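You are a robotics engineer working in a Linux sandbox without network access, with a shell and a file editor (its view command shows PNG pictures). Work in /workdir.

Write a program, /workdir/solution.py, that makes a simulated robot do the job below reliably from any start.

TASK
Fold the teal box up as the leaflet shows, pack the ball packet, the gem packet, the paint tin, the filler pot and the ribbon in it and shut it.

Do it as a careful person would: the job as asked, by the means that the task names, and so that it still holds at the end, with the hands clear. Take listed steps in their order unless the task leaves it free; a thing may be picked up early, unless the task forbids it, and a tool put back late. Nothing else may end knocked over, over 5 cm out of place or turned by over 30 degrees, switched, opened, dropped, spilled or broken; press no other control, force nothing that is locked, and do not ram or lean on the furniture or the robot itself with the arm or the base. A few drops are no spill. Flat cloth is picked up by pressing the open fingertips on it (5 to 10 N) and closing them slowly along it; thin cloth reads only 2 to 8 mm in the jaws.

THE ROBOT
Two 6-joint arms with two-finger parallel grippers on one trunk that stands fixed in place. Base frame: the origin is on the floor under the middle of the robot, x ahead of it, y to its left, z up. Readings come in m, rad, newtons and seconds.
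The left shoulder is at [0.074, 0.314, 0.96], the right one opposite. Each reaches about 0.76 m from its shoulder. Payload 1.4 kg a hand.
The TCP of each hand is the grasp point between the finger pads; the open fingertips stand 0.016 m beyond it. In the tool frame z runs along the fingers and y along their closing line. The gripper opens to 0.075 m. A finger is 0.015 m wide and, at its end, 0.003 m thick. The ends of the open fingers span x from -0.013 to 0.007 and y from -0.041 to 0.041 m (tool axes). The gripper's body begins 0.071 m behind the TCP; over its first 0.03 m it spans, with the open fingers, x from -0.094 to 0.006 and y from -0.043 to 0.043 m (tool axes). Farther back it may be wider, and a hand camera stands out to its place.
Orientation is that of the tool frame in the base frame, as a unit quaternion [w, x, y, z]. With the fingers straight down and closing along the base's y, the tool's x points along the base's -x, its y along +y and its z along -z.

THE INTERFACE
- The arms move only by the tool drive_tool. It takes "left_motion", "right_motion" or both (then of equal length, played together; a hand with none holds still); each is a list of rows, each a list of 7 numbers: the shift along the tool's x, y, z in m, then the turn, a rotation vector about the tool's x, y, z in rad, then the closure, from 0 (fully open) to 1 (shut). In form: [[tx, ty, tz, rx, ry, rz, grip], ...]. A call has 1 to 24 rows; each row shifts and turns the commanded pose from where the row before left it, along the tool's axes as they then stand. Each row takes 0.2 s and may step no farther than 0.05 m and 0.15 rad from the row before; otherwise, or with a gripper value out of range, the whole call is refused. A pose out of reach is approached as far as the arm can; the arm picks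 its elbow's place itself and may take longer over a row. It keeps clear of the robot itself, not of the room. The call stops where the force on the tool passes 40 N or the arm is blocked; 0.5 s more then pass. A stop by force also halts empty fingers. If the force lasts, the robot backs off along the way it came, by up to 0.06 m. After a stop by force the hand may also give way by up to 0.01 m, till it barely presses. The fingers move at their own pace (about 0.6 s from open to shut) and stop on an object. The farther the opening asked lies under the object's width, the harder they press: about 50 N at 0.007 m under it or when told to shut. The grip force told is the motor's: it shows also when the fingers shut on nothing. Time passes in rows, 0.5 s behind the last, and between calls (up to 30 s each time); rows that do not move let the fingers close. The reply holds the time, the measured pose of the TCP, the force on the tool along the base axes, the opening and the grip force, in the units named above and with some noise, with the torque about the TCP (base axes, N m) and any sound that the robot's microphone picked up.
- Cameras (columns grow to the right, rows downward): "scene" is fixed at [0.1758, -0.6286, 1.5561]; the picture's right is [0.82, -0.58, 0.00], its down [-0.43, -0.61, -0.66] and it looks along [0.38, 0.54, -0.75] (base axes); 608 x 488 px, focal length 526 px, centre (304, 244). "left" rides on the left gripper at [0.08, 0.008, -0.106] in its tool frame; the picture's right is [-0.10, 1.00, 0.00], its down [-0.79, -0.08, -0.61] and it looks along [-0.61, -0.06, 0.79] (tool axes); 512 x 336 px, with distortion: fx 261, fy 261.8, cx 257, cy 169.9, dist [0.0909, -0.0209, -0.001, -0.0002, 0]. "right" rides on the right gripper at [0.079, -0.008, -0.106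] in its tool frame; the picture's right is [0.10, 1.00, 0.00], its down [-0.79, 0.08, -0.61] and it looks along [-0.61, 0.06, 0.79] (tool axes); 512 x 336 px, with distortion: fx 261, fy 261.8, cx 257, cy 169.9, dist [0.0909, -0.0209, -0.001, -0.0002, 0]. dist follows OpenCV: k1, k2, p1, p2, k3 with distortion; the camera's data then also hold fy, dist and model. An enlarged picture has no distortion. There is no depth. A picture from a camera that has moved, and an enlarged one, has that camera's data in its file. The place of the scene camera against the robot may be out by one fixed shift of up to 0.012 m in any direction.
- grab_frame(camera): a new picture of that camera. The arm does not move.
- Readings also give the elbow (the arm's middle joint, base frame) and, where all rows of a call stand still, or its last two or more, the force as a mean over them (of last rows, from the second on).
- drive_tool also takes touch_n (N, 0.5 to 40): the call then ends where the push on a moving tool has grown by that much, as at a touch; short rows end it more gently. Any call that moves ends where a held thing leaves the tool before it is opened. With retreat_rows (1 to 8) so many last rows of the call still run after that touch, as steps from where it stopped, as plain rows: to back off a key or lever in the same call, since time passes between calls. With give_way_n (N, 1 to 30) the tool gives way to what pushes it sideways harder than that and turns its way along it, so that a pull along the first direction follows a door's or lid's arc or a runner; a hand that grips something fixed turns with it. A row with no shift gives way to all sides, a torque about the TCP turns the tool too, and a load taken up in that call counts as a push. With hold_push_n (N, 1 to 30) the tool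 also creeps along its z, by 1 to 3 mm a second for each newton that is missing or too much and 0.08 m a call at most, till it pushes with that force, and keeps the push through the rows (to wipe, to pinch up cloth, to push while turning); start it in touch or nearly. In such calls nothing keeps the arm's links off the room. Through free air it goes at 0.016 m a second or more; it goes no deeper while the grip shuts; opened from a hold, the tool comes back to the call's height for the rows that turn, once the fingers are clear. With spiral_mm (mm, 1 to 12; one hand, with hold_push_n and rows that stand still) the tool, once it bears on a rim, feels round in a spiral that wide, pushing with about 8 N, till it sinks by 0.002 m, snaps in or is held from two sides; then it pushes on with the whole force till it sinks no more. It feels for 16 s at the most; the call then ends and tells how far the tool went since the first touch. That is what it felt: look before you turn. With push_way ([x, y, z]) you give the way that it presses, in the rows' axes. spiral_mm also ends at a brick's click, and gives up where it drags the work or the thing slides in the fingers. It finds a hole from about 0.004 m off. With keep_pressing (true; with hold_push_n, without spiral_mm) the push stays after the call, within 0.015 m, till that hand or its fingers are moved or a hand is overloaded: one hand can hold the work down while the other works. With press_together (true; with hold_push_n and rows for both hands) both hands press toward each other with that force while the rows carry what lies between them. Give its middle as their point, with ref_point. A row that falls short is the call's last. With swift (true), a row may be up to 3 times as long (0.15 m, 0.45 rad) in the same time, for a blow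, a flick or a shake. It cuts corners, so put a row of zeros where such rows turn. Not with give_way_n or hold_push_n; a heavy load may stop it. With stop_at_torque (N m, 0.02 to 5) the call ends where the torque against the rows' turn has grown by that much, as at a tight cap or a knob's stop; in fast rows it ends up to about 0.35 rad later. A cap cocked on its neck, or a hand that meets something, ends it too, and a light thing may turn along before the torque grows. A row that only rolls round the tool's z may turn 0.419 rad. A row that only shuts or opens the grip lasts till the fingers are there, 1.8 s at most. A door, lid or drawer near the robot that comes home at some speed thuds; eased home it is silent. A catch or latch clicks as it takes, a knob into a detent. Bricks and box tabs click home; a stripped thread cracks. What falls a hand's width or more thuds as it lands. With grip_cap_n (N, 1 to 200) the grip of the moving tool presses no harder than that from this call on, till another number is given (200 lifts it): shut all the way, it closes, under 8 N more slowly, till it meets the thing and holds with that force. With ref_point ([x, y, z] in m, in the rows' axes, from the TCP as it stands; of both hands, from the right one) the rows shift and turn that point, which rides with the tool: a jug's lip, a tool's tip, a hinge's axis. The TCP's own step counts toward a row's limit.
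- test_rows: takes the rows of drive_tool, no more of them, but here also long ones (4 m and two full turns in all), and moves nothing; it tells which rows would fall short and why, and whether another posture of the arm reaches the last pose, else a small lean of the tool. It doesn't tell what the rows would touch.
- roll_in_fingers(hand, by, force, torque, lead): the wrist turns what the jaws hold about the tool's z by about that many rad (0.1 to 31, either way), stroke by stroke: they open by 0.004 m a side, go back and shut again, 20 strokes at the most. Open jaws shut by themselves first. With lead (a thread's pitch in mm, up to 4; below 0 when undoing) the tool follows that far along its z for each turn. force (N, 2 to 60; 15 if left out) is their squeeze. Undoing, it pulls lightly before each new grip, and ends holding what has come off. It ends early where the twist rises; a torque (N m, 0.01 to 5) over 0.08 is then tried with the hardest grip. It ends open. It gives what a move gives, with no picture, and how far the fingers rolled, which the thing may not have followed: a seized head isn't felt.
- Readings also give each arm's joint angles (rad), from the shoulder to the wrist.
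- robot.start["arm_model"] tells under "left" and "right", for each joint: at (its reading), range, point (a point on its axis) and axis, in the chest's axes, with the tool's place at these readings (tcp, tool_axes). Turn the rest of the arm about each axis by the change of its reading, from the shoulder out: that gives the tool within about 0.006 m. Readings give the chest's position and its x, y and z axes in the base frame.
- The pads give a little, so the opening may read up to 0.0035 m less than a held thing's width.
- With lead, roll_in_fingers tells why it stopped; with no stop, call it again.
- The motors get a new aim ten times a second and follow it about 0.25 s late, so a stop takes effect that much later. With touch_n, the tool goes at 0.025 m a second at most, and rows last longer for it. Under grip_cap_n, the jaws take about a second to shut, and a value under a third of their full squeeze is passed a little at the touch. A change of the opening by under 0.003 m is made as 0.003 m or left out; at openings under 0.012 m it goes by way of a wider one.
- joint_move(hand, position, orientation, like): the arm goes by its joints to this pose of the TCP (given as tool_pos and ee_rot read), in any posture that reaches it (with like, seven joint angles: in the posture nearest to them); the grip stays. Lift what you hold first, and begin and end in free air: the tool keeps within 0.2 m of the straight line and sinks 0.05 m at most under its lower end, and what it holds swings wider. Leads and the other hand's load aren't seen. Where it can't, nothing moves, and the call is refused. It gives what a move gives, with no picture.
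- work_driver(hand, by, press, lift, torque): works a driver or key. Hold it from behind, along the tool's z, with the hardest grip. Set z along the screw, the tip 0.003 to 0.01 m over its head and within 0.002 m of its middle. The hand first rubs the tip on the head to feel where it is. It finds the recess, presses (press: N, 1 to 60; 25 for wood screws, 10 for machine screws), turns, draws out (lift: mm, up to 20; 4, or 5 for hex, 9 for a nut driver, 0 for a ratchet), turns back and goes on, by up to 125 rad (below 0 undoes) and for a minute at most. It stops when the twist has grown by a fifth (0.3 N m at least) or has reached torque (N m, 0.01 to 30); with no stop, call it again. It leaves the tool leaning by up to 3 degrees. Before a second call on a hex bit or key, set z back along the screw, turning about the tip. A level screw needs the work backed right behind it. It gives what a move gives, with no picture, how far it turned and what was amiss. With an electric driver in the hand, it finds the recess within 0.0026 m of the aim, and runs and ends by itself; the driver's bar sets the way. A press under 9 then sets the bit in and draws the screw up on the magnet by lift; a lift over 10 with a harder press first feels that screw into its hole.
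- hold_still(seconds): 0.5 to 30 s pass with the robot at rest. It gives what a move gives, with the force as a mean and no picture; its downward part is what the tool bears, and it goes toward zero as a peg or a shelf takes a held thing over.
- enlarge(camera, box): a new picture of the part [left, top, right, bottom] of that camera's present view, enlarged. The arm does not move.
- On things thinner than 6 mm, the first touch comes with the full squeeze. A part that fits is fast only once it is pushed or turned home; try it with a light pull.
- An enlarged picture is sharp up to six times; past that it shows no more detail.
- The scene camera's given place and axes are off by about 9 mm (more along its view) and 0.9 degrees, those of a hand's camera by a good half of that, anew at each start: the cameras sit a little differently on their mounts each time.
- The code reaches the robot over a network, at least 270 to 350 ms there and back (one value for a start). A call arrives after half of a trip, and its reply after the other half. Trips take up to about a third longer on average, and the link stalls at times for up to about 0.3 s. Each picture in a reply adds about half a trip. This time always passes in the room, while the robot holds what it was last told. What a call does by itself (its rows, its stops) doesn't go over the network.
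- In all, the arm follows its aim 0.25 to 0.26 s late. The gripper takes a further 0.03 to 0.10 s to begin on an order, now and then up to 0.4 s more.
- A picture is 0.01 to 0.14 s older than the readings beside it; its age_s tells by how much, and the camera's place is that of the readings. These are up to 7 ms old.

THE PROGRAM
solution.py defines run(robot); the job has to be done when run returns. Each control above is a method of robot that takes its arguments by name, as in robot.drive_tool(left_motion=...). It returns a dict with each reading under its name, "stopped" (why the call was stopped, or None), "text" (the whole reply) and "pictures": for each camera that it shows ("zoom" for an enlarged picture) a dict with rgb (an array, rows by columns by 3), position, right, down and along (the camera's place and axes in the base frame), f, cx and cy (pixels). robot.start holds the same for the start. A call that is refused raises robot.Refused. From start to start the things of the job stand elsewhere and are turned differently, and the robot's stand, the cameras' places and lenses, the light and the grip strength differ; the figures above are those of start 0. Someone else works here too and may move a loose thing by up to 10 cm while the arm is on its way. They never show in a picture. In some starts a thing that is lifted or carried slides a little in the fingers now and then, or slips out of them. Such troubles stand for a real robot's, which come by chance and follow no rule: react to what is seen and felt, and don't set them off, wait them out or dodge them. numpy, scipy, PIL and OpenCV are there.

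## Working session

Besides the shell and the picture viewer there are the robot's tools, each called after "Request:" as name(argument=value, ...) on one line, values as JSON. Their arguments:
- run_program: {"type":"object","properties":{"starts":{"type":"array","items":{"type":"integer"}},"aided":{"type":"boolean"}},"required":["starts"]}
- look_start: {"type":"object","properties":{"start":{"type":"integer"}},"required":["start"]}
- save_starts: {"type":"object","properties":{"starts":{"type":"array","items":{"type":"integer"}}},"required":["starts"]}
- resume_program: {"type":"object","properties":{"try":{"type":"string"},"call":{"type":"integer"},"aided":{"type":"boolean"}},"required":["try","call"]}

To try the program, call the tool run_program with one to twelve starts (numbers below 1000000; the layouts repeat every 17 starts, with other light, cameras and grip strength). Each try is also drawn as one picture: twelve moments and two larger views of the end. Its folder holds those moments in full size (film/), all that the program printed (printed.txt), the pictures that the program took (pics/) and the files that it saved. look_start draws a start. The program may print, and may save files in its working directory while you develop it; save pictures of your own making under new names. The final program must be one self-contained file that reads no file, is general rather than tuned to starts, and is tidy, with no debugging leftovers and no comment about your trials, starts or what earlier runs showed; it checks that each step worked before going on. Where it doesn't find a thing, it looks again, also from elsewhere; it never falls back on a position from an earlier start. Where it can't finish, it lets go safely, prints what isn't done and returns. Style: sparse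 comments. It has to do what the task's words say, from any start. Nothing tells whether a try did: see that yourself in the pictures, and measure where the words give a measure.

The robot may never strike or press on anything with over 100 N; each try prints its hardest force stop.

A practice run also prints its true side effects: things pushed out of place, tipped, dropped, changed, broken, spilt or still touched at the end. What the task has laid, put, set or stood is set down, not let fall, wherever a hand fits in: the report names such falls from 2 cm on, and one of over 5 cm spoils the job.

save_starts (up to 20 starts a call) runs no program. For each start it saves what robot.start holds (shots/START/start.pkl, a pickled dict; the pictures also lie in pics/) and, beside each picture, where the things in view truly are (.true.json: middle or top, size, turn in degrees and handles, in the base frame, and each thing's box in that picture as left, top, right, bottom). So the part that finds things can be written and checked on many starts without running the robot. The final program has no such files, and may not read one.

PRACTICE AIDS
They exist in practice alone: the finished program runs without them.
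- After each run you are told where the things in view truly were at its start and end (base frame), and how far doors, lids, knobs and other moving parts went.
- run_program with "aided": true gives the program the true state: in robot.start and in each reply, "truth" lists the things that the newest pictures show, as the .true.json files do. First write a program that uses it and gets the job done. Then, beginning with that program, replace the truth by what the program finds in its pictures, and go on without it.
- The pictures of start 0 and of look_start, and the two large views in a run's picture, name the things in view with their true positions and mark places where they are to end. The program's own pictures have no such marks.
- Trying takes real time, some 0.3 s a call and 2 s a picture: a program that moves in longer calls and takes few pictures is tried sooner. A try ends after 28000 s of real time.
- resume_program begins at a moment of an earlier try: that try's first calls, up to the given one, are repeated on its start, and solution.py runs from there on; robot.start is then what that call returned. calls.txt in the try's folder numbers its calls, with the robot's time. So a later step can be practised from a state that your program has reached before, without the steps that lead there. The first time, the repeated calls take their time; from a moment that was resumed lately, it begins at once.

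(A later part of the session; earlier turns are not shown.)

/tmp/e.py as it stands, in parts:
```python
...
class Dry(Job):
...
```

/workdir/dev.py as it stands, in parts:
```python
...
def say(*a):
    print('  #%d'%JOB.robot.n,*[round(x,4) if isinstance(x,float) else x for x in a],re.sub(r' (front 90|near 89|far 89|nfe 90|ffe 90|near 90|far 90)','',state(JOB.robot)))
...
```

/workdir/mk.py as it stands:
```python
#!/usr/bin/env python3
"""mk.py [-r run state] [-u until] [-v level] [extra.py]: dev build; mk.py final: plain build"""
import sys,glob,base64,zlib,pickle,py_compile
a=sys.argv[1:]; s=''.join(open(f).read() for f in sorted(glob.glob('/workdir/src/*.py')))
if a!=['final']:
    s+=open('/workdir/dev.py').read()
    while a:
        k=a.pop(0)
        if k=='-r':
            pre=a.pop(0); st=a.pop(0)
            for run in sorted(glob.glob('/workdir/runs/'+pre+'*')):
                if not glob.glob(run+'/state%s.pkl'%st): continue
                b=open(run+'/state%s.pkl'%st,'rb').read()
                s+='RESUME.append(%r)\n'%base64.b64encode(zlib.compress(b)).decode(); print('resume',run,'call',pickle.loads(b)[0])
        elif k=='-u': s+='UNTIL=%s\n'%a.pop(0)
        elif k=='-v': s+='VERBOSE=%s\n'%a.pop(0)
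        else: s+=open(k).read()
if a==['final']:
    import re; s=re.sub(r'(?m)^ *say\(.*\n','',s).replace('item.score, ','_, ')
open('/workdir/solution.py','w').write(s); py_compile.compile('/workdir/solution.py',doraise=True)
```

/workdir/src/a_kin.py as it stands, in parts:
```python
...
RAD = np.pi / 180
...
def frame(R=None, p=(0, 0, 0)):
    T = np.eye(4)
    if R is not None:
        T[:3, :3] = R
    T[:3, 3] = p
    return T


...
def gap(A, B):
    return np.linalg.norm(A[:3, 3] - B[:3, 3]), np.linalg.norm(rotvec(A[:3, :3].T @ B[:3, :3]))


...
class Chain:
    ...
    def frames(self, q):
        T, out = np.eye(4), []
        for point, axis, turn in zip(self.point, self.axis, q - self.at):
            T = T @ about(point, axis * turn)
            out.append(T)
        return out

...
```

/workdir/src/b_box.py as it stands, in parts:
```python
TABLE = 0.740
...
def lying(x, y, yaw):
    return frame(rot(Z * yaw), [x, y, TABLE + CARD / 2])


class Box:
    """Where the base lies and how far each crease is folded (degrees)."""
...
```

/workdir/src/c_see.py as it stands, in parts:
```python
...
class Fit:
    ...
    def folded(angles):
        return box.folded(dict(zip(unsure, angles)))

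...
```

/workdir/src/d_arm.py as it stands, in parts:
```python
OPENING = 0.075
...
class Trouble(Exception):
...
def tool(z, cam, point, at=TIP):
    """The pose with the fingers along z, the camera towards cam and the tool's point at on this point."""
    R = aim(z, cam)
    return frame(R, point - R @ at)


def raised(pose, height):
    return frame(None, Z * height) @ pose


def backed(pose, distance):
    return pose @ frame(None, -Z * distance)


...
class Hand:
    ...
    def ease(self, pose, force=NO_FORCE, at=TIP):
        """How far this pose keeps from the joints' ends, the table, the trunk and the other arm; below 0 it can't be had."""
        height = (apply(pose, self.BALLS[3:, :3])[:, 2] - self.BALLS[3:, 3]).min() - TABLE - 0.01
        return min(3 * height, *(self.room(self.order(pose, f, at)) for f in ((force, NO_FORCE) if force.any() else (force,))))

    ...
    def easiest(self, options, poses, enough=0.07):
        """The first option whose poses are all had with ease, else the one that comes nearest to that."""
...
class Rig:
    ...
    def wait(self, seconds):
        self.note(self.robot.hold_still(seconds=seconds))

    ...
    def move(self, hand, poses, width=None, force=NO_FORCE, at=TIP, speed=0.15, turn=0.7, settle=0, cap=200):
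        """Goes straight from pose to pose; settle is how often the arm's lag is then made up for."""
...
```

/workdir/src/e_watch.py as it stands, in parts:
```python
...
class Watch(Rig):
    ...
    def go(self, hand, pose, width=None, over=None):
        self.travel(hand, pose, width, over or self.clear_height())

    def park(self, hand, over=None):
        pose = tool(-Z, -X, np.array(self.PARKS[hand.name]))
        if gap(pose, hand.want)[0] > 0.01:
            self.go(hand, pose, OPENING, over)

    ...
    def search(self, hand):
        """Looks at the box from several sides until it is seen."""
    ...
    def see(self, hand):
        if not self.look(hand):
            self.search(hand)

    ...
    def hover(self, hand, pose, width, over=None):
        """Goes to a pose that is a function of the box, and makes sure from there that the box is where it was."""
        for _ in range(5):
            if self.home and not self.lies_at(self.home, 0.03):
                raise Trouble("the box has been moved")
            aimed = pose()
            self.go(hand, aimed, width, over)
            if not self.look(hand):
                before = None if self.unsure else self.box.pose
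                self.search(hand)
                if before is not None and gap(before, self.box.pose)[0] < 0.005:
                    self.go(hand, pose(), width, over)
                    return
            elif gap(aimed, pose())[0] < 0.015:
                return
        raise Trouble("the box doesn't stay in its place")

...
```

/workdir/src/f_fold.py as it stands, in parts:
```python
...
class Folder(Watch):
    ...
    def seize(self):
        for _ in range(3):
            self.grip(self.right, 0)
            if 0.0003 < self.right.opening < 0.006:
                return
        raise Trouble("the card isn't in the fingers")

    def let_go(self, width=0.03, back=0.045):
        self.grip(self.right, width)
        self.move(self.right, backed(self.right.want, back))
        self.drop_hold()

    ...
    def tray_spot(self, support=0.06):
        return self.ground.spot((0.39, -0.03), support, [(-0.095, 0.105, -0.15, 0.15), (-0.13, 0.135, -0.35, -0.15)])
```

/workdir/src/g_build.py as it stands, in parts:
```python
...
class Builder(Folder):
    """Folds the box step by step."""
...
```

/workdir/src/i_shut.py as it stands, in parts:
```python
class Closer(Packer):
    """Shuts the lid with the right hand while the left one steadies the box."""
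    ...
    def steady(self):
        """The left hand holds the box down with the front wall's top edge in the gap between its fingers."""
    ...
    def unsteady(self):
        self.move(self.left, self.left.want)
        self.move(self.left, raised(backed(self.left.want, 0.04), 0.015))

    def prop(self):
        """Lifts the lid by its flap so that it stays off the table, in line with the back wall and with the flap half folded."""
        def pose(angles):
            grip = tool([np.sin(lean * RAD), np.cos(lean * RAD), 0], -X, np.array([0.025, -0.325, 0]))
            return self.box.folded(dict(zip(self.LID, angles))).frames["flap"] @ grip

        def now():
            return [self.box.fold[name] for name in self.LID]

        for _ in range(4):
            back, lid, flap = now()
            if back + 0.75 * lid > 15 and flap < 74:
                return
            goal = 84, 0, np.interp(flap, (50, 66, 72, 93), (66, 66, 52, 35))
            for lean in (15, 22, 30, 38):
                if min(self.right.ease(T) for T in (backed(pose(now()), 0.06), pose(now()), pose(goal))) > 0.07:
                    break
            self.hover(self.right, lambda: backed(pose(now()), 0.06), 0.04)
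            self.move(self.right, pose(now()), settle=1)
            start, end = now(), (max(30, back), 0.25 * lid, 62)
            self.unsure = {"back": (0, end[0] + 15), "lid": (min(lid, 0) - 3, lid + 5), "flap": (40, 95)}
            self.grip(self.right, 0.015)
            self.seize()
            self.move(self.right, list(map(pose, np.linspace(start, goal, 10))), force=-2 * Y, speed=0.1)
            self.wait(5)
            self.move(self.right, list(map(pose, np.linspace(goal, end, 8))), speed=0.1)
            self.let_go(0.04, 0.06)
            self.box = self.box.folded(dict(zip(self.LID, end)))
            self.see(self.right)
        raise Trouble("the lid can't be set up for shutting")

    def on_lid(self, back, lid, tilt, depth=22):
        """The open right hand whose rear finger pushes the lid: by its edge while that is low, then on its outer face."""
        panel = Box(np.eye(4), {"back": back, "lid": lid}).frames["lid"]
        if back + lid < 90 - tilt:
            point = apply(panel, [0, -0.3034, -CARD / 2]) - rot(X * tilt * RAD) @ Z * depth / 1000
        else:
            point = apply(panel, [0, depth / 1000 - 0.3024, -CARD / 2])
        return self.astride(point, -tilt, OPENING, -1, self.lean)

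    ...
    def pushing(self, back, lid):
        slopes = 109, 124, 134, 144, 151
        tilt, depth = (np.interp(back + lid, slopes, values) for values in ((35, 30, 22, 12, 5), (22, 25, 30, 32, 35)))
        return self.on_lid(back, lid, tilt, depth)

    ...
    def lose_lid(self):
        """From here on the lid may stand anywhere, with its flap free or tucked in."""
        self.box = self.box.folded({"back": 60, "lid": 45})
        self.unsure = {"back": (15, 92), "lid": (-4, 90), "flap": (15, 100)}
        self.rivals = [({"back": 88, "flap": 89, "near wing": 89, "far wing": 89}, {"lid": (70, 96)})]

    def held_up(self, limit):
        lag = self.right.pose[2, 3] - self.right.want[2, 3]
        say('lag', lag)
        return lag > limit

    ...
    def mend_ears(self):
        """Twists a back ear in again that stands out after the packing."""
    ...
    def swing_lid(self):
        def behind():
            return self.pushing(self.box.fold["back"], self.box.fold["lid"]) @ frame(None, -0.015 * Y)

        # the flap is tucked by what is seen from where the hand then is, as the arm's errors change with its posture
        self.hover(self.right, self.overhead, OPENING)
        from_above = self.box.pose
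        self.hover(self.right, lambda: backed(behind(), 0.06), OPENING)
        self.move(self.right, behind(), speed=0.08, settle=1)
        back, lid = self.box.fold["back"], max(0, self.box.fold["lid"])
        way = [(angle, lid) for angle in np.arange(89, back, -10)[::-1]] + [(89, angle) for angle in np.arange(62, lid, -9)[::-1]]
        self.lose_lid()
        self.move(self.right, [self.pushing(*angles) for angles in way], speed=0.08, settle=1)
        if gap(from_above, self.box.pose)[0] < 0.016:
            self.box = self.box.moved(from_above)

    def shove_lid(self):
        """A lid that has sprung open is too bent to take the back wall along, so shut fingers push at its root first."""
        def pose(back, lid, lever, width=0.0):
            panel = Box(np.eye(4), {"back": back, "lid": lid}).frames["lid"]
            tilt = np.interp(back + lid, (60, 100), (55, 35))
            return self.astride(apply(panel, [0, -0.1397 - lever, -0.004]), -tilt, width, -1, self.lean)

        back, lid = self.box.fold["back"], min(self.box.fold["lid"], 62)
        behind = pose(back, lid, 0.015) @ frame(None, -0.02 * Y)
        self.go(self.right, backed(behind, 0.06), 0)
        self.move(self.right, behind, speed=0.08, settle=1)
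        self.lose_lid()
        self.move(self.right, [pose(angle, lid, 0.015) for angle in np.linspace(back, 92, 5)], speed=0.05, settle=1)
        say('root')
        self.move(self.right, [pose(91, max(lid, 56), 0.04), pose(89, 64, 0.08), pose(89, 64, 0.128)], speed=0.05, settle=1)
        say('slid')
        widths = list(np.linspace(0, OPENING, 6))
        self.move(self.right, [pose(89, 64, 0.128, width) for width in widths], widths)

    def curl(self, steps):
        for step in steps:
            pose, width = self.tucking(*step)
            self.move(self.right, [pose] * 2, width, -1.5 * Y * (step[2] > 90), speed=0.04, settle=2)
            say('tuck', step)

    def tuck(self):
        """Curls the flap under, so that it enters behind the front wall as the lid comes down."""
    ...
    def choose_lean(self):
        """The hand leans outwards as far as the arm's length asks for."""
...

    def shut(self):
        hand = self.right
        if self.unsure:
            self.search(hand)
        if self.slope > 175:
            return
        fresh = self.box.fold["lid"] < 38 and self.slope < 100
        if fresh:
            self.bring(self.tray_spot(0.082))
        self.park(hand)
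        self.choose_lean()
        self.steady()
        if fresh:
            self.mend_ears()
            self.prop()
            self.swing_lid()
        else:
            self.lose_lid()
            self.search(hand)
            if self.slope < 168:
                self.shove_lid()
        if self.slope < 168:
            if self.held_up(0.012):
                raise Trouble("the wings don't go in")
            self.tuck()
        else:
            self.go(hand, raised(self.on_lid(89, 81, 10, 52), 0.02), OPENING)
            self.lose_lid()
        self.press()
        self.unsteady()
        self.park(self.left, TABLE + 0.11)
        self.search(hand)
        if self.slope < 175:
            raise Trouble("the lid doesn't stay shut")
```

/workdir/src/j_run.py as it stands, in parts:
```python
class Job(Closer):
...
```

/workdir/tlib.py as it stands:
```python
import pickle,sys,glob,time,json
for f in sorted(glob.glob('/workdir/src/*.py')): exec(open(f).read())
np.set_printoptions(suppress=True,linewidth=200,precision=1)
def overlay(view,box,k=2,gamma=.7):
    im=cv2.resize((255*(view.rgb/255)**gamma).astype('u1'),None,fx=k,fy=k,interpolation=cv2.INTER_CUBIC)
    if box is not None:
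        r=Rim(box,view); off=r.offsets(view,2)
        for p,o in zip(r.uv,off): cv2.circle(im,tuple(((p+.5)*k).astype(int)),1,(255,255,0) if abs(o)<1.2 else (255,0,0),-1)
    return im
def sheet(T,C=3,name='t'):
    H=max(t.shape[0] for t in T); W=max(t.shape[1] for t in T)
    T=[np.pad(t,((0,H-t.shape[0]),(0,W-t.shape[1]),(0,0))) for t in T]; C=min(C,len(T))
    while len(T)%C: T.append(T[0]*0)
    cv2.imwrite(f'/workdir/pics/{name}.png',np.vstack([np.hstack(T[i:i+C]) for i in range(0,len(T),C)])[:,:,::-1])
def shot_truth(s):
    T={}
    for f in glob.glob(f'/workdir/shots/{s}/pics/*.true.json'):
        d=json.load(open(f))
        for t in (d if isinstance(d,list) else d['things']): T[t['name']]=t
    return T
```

```bash
cd /workdir && for r in runs/08[4689]_* runs/090_*; do awk '/== 10/{f=1} f&&/ prop /{print p; exit} f&&/look/{p=$0}' $r/out.txt | grep -oE "(back|lid|flap) -?[0-9]+/[-0-9?]+" | tr '\n' ' '; echo -n "| "; done; echo; grep -n "def wings" -A32 src/g_build.py | cut -d- -f2-
```

```text
back 21/? lid 2/-0 flap 65/61 | back 28/? lid 2/-0 flap 68/62 | back 21/? lid 2/-0 flap 66/62 | | back 22/? lid 3/-0 flap 67/61 | back 22/? lid 3/-0 flap 64/61 | back 28/? lid -1/-0 flap 71/63 | back 21/? lid 3/-0 flap 66/62 | back 18/? lid 1/-0 flap 66/62 | back 21/? lid 1/-0 flap 66/61 | back 21/? lid 3/-0 flap 65/61 | back 20/? lid 3/-0 flap 65/62 | back 18/? lid 2/-1 flap 66/62 | back 30/? lid -1/-1 flap 67/63 | back 24/? lid 9/-0 flap 60/62 | back 21/? lid 2/-1 flap 66/62 | back 21/? lid 1/? flap 62/? | back 19/? lid 2/-1 flap 67/62 | back 20/? lid 3/-0 flap 65/61 | back 19/? lid 1/? flap 63/? | back 20/? lid 2/-1 flap 65/62 | back 24/? lid -1/-0 flap 67/62 | back 21/? lid 3/-0 flap 66/62 | back 21/? lid 2/-1 flap 66/61 | | back 21/? lid 3/-0 flap 66/63 | | back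 20/? lid 3/-0 flap 66/62 | back 18/? lid 3/-1 flap 64/61 | back 22/? lid 2/-0 flap 67/62 | back 29/? lid 1/? flap 65/63 | back 17/? lid 4/-1 flap 67/64 | back 24/? lid 8/-1 flap 62/64 | back 25/? lid 7/-0 flap 61/62 | 
314:    def wings(self):
        self.bring(self.tray_spot(0.082), leeway=0.007)
        self.park(self.right)
        self.hold_tray()
        for wing in ("near wing", "far wing"):
            if self.box.fold[wing] < 84:
                self.crease(wing, (-0.235, -Y, 157), 84, 88)
        if self.box.fold["flap"] < 55:
            self.crease("flap", (-0.015, -X, 118), 55)
        self.release_tray()
```

```bash
cd /workdir && python3 - <<'E'
import re
p='/workdir/src/i_shut.py'; s=open(p).read()
def rep(a,b):
    global s
    assert s.count(a)==1,a
    s=s.replace(a,b)
rep('''        """Lifts the lid by its flap so that it stays off the table, in line with the back wall and with the flap half folded."""''',
    '''        """Leads the lid by its flap till it rests off the table, in line with the back wall and with the flap half folded."""''')
rep('''        for _ in range(4):
            back, lid, flap = now()
            if back + 0.75 * lid > 15 and flap < 74:
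                return
            goal = 84, 0, np.interp(flap, (50, 66, 72, 93), (66, 66, 52, 35))
''','''        for _ in range(5):
            back, lid, flap = now()
            if back + 0.75 * lid > 15 and lid < 38 and 54 < flap < 74:
                return
            if flap <= 54:
                goal = 38, -15, 120
            else:
                goal = 84, -20 * (lid >= 38), np.interp(flap, (66, 72, 93), (66, 52, 35))
''')
rep('''"flap": (40, 95)}''','''"flap": (min(flap, 50) - 10, 95)}''')
a=s.index('    def shove_lid'); b=s.index('    def curl')
s=s[:a]+s[b:]
a=s.index('    def shut(self)')
s=s[:a]+'''    def shut(self):
        hand = self.right
        self.home = None
        if self.unsure:
            self.search(hand)
        if self.slope > 175:
            return
        fresh = self.box.fold["lid"] < 38 and self.slope < 100
        if fresh:
            self.bring(self.tray_spot(0.082))
        self.park(hand)
        self.choose_lean()
        self.steady()
        if fresh:
            self.mend_ears()
        else:
            self.lose_lid()
            self.search(hand)
        if self.slope < 168:
            self.prop()
            self.swing_lid()
            self.tuck()
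        else:
            self.go(hand, raised(self.on_lid(89, 81, 10, 52), 0.02), OPENING)
            self.lose_lid()
        self.press()
        self.unsteady()
        self.park(self.left, TABLE + 0.11)
        self.search(hand)
        if self.slope < 175:
            raise Trouble("the lid doesn't stay shut")
'''
rep('''        if gap(from_above, self.box.pose)[0] < 0.016:
''','''        if self.held_up(0.012):
            raise Trouble("the wings don't go in")
        if gap(from_above, self.box.pose)[0] < 0.016:
''')
open(p,'w').write(s)
E
cat > /tmp/e3.py <<'E'
exec(open('/tmp/e.py').read().split("if __"+"name__")[0])
class D3(Dry):
    def look(s,h):
        if 'lid' in s.unsure and s.rivals: s.box=s.box.folded(s.state)
        elif 'lid' in s.unsure: s.state={'back':48,'lid':8,'flap':63}; s.box=s.box.folded(s.state)
        s.unsure={}; s.rivals=[]; return True
    def press(s): Job.press(s); s.state={'back':88,'lid':92,'flap':89}
    def bring(s,*a,**k): pass
for x,y in ((.39,-.03),(.43,-.03),(.44,-.07),(.39,-.12),(.40,-.19),(.40,-.24),(.44,-.2)):
  for st in ({'back':50,'lid':53,'flap':29},{'back':50,'lid':53,'flap':62}):
    j=D3(r); j.log={}; j.state=st; j.box=Box(lying(x,y,0),Builder.TRAY|{'near back ear':88,'far back ear':88,'near wing':89,'far wing':89}|st); j.tag='park'; j.park(j.left); j.park(j.right); j.tag='shut'
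    try: j.shut()
    except Trouble as t: print('TROUBLE',t)
    print(x,y,st['flap'],'; '.join('%s/%s %.2f %s'%(k[1],k[2],v[0],v[1]) for k,v in j.log.items() if v[0]<.05))
E
python3 /tmp/e3.py; python3 - <<'E'
exec(open('/workdir/tlib.py').read())
print(shot_truth(6).get('teal box'))
E
```

```text
0.39 -0.03 29 l/park 0.02 J4+; r/park 0.02 J4+; l/steady 0.02 J4+; r/search 0.01 J4+; r/prop 0.01 J4+; r/swing_lid 0.01 J4+; r/press 0.05 other
0.39 -0.03 62 r/search 0.01 J4+; r/prop -0.63 J4+; r/seize -0.62 J4+; r/swing_lid 0.01 J4+; r/press 0.05 other
0.43 -0.03 29 l/park 0.02 J4+; r/park 0.02 J4+; l/steady 0.02 J4+; r/search 0.01 J4+; r/prop 0.01 J4+; r/swing_lid 0.01 J4+
0.43 -0.03 62 r/search 0.01 J4+; r/prop -0.57 J4+; r/seize -0.54 J4+; r/swing_lid 0.01 J4+
0.44 -0.07 29 l/park 0.02 J4+; r/park 0.02 J4+; l/steady 0.02 J4+; r/search 0.01 J4+; r/swing_lid 0.01 J4+; r/press 0.05 other
0.44 -0.07 62 r/search 0.01 J4+; r/prop -0.20 J4+; r/seize -0.16 J4+; r/swing_lid 0.01 J4+; r/press 0.05 other
0.39 -0.12 29 l/park 0.02 J4+; r/park 0.02 J4+; l/steady 0.02 J4+; r/search 0.01 J4+; r/swing_lid -0.08 J4+; r/press 0.04 other
0.39 -0.12 62 r/search 0.01 J4+; r/prop -0.17 J4+; r/swing_lid -0.08 J4+; r/press 0.04 other
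0.4 -0.19 29 l/park 0.02 J4+; r/park 0.02 J4+; l/steady 0.02 J4+; r/search 0.01 J4+; r/swing_lid -0.10 J4+; r/tuck 0.05 other; r/press 0.04 other
0.4 -0.19 62 r/search 0.01 J4+; r/prop 0.02 J4+; r/swing_lid -0.10 J4+; r/tuck 0.05 other; r/press 0.04 other
0.4 -0.24 29 l/park 0.02 J4+; r/park 0.02 J4+; l/steady 0.02 J4+; r/search 0.01 J4+; r/swing_lid -0.09 J4+; r/press 0.04 other
0.4 -0.24 62 r/search 0.01 J4+; r/prop 0.03 J4+; r/swing_lid -0.09 J4+; r/press 0.04 other
0.44 -0.2 29 l/park 0.02 J4+; r/park 0.02 J4+; l/steady 0.02 J4+; r/search 0.01 J4+; r/swing_lid -0.05 J4+; r/press 0.04 other
0.44 -0.2 62 r/search 0.01 J4+; r/swing_lid -0.05 J4+; r/press 0.04 other
{'name': 'teal box', 'centre': [0.405, -0.108, 0.741], 'size': [0.163, 0.173, 0.003], 'yaw': 152.0, 'tilt': 0, 'foot_top_z': [0.74, 0.743]}
```

```bash
cd /workdir && cat > /tmp/e4.py <<'E'
exec(open('/tmp/e.py').read().split("if __"+"name__")[0])
j=Dry(r); j.log={}; j.tag='p'; j.park(j.left)
def pose(angles,lean):
    grip = tool([np.sin(lean * RAD), np.cos(lean * RAD), 0], -X, np.array([0.025, -0.325, 0]))
    return j.box.folded(dict(zip(("back","lid","flap"), angles))).frames["flap"] @ grip
for x,y in ((.39,-.03),(.44,-.03),(.39,-.12),(.40,-.21),(.44,-.2)):
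    j.box=Box(lying(x,y,0))
    print(x,y)
    for st in ((50,53,29),(50,53,40),(50,53,52),(50,53,62),(38,-15,120),(84,-20,66)):
        print('   ',st,' '.join('%d:%.2f/%.2f'%(l,j.right.ease(backed(pose(st,l),.06)),j.right.ease(pose(st,l))) for l in (15,22,30,38,48,58)))
E
python3 /tmp/e4.py
```

```text
0.39 -0.03
    (50, 53, 29) 15:-0.66/-0.54 22:-0.61/-0.22 30:-0.32/0.05 38:-0.02/0.31 48:0.30/0.32 58:0.22/0.28
    (50, 53, 40) 15:-0.79/-0.69 22:-0.75/-0.61 30:-0.68/-0.22 38:-0.30/0.09 48:0.08/0.31 58:0.21/0.28
    (50, 53, 52) 15:-0.96/-0.87 22:-0.92/-0.81 30:-0.87/-0.68 38:-0.76/-0.24 48:-0.24/0.25 58:0.18/0.20
    (50, 53, 62) 15:-1.11/-1.05 22:-1.09/-1.01 30:-1.05/-0.94 38:-1.01/-0.62 48:-0.57/-0.06 58:-0.07/0.10
    (38, -15, 120) 15:0.30/0.34 22:0.26/0.31 30:0.20/0.28 38:0.15/0.26 48:0.11/0.24 58:0.08/0.14
    (84, -20, 66) 15:-0.37/-0.02 22:-0.13/0.18 30:0.11/0.41 38:0.34/0.37 48:0.31/0.32 58:0.23/0.29
0.44 -0.03
    (50, 53, 29) 15:-0.58/-0.47 22:-0.51/-0.38 30:-0.42/0.00 38:0.02/0.36 48:0.39/0.45 58:0.32/0.42
    (50, 53, 40) 15:-0.72/-0.61 22:-0.66/-0.52 30:-0.57/-0.39 38:-0.32/0.15 48:0.26/0.39 58:0.31/0.37
    (50, 53, 52) 15:-0.90/-0.80 22:-0.85/-0.72 30:-0.77/-0.59 38:-0.66/-0.20 48:-0.05/0.25 58:0.19/0.25
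    (50, 53, 62) 15:-1.07/-1.00 22:-1.04/-0.94 30:-0.98/-0.84 38:-0.90/-0.65 48:-0.45/0.13 58:0.10/0.16
    (38, -15, 120) 15:0.26/0.36 22:0.41/0.35 30:0.35/0.34 38:0.30/0.33 48:0.26/0.30 58:0.20/0.23
    (84, -20, 66) 15:-0.51/-0.14 22:-0.21/0.14 30:0.13/0.43 38:0.43/0.49 48:0.40/0.45 58:0.33/0.42
0.39 -0.12
    (50, 53, 29) 15:-0.35/-0.01 22:-0.12/0.19 30:0.11/0.41 38:0.35/0.37 48:0.30/0.32 58:0.23/0.29
    (50, 53, 40) 15:-0.64/-0.20 22:-0.33/0.01 30:-0.08/0.27 38:0.17/0.35 48:0.27/0.31 58:0.21/0.28
    (50, 53, 52) 15:-0.91/-0.48 22:-0.62/-0.25 30:-0.35/0.03 38:-0.09/0.30 48:0.23/0.26 58:0.18/0.27
    (50, 53, 62) 15:-1.07/-0.78 22:-0.94/-0.55 30:-0.62/-0.28 38:-0.37/0.10 48:0.03/0.14 58:0.10/0.20
    (38, -15, 120) 15:0.32/0.35 22:0.26/0.31 30:0.20/0.28 38:0.15/0.26 48:0.11/0.21 58:0.04/0.09
    (84, -20, 66) 15:0.00/0.29 22:0.20/0.47 30:0.42/0.42 38:0.39/0.37 48:0.31/0.32 58:0.23/0.29
0.4 -0.21
    (50, 53, 29) 15:0.01/0.31 22:0.22/0.49 30:0.46/0.44 38:0.40/0.39 48:0.32/0.35 58:0.25/0.31
    (50, 53, 40) 15:-0.13/0.20 22:0.09/0.44 30:0.36/0.41 38:0.36/0.37 48:0.29/0.34 58:0.23/0.31
    (50, 53, 52) 15:-0.35/0.00 22:-0.12/0.29 30:0.17/0.33 38:0.30/0.33 48:0.25/0.32 58:0.20/0.30
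    (50, 53, 62) 15:-0.59/-0.27 22:-0.38/0.03 30:-0.09/0.19 38:0.18/0.18 48:0.15/0.27 58:0.18/0.24
    (38, -15, 120) 15:0.35/0.36 22:0.29/0.34 30:0.23/0.31 38:0.18/0.29 48:0.14/0.21 58:0.05/0.11
    (84, -20, 66) 15:0.29/0.54 22:0.50/0.49 30:0.48/0.44 38:0.41/0.40 48:0.33/0.35 58:0.25/0.32
0.44 -0.2
    (50, 53, 29) 15:-0.08/0.23 22:0.18/0.47 30:0.47/0.53 38:0.47/0.49 48:0.39/0.45 58:0.33/0.42
    (50, 53, 40) 15:-0.24/0.12 22:0.05/0.40 30:0.38/0.51 38:0.44/0.48 48:0.37/0.44 58:0.31/0.42
    (50, 53, 52) 15:-0.51/-0.09 22:-0.17/0.25 30:0.21/0.34 38:0.30/0.34 48:0.30/0.41 58:0.29/0.39
    (50, 53, 62) 15:-0.92/-0.39 22:-0.47/0.00 30:-0.06/0.18 38:0.17/0.20 48:0.18/0.31 58:0.27/0.31
    (38, -15, 120) 15:0.46/0.36 22:0.41/0.35 30:0.35/0.34 38:0.30/0.33 48:0.26/0.30 58:0.14/0.20
    (84, -20, 66) 15:0.22/0.49 22:0.47/0.58 30:0.55/0.54 38:0.48/0.50 48:0.40/0.45 58:0.33/0.43
```

```bash
cd /workdir && python3 - <<'E'
p='/workdir/src/i_shut.py'; s=open(p).read()
a=s.index('    def prop'); b=s.index('    def on_lid')
s=s[:a]+'''    def prop(self):
        """Leads the lid by its flap till it rests off the table, in line with the back wall and with the flap half folded."""
        def pose(angles, lean):
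            grip = tool([np.sin(lean * RAD), np.cos(lean * RAD), 0], -X, np.array([0.025, -0.325, 0]))
            return self.box.folded(dict(zip(self.LID, angles))).frames["flap"] @ grip

        def now():
            return [self.box.fold[name] for name in self.LID]

        def key_poses(lean):
            return backed(pose(now(), lean), 0.06), pose(now(), lean), pose(goal, lean)

        for _ in range(5):
            back, lid, flap = now()
            bent, flat = lid > 38, flap < 54
            if back + 0.75 * lid > 15 and flap < 74 and not (bent or flat):
                return
            crease = 120 if flat else np.interp(flap, (66, 72, 93), (66, 52, 35))
            goal = (20, -15, crease) if bent or flat else (84, 0, crease)
            lean = self.right.easiest((15, 22, 30, 38, 48, 58), key_poses)
            self.hover(self.right, lambda: key_poses(lean)[0], 0.04)
            self.move(self.right, pose(now(), lean), settle=1)
            start, end = now(), (np.clip(back, 30, 40), 0.2 * lid, 62)
            self.unsure = {"back": (0, max(back, 30) + 15), "lid": (min(lid, 0) - 3, lid + 5), "flap": (min(flap, 50) - 10, 95)}
            self.grip(self.right, 0.015)
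            self.seize()
            self.move(self.right, [pose(angles, lean) for angles in np.linspace(start, goal, 10)], force=-2 * Y, speed=0.1)
            say('goal', goal, lean)
            self.wait(6)
            self.move(self.right, [pose(angles, lean) for angles in np.linspace(goal, end, 8)], speed=0.1)
            self.let_go(0.04, 0.06)
            self.box = self.box.folded(dict(zip(self.LID, end)))
            self.see(self.right)
        raise Trouble("the lid can't be set up for shutting")

'''+s[b:]
s=s.replace('''fresh = self.box.fold["lid"] < 38 and''','''fresh = self.box.fold["lid"] < 38 and''')
open(p,'w').write(s)
E
sed -i "s/'back':48,'lid':8/'back':40,'lid':8/; s/if v\[0\]<.05/if v[0]<.008/" /tmp/e3.py; python3 /tmp/e3.py
```

```text
0.39 -0.03 29 
0.39 -0.03 62 r/prop -0.06 J4+
0.43 -0.03 29 
0.43 -0.03 62 
0.44 -0.07 29 
0.44 -0.07 62 
0.39 -0.12 29 r/swing_lid -0.08 J4+
0.39 -0.12 62 r/swing_lid -0.08 J4+
0.4 -0.19 29 r/swing_lid -0.10 J4+
0.4 -0.19 62 r/swing_lid -0.10 J4+
0.4 -0.24 29 r/swing_lid -0.07 J4+
0.4 -0.24 62 r/swing_lid -0.07 J4+
0.44 -0.2 29 r/swing_lid -0.08 J4+
0.44 -0.2 62 r/swing_lid -0.08 J4+
```

```bash
cd /workdir && cat > /tmp/e5.py <<'E'
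exec(open('/tmp/e.py').read().split("if __"+"name__")[0])
j=Dry(r); j.log={}; j.tag='p'; j.park(j.left)
for x,y in ((.39,-.03),(.39,-.12),(.40,-.19),(.44,-.2)):
    j.box=Box(lying(x,y,0)); j.choose_lean(); print(x,y,'lean',j.lean)
    for st in ((20,0),(30,0),(40,8),(50,8),(60,8),(70,8)):
        P=j.pushing(*st); B=P@frame(None,-.015*Y)
        print('   ',st,' '.join('%.2f'%j.right.ease(T) for T in (backed(B,.06),B,P)),end='')
    print()
E
python3 /tmp/e5.py
```

```text
0.39 -0.03 lean 8
    (20, 0) 0.32 0.32 0.32    (30, 0) 0.38 0.33 0.34    (40, 8) 0.39 0.40 0.41    (50, 8) 0.38 0.44 0.46    (60, 8) 0.38 0.47 0.49    (70, 8) 0.41 0.50 0.52
0.39 -0.12 lean 0
    (20, 0) 0.11 0.32 0.35    (30, 0) 0.05 0.30 0.31    (40, 8) -0.03 0.24 0.24    (50, 8) -0.04 0.23 0.23    (60, 8) -0.03 0.24 0.23    (70, 8) -0.00 0.27 0.26
0.4 -0.19 lean 0
    (20, 0) -0.18 0.12 0.14    (30, 0) -0.24 0.07 0.09    (40, 8) -0.28 0.03 0.04    (50, 8) -0.27 0.04 0.04    (60, 8) -0.25 0.05 0.05    (70, 8) -0.20 0.09 0.08
0.44 -0.2 lean 8
    (20, 0) -0.15 0.17 0.20    (30, 0) -0.20 0.13 0.15    (40, 8) -0.22 0.11 0.12    (50, 8) -0.19 0.12 0.13    (60, 8) -0.15 0.15 0.15    (70, 8) -0.09 0.20 0.20
```

```bash
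cd /workdir && cat > sab.py <<'E'

_tuck=Closer.tuck; SPOILT=[]
def tuck(self):
    st=self.robot.start; b=[t for t in st['truth'] if t['name']=='teal box'][0]
    if SPOILT or np.hypot(b['centre'][0]-.405,b['centre'][1]+.108)<.002: return _tuck(self)
    SPOILT.append(1); k=int(abs(st['right_tool_pos'][0])*1e4+abs(b['centre'][1])*1e3)%4; print('SPOIL',k)
    if k==0: raise Trouble('spoilt on purpose')
    if k==1:
        self.curl([(78, -10, 60, 27, 12)])
    self.move(self.right, self.on_lid(89, 80, -5, 52), OPENING, speed=0.04, settle=1)
    self.move(self.right, self.on_lid(89, 85, 10, 52), speed=0.04); say('spoilt')
Closer.tuck=tuck
E
./mk.py sab.py
```

```text
(no output)
```

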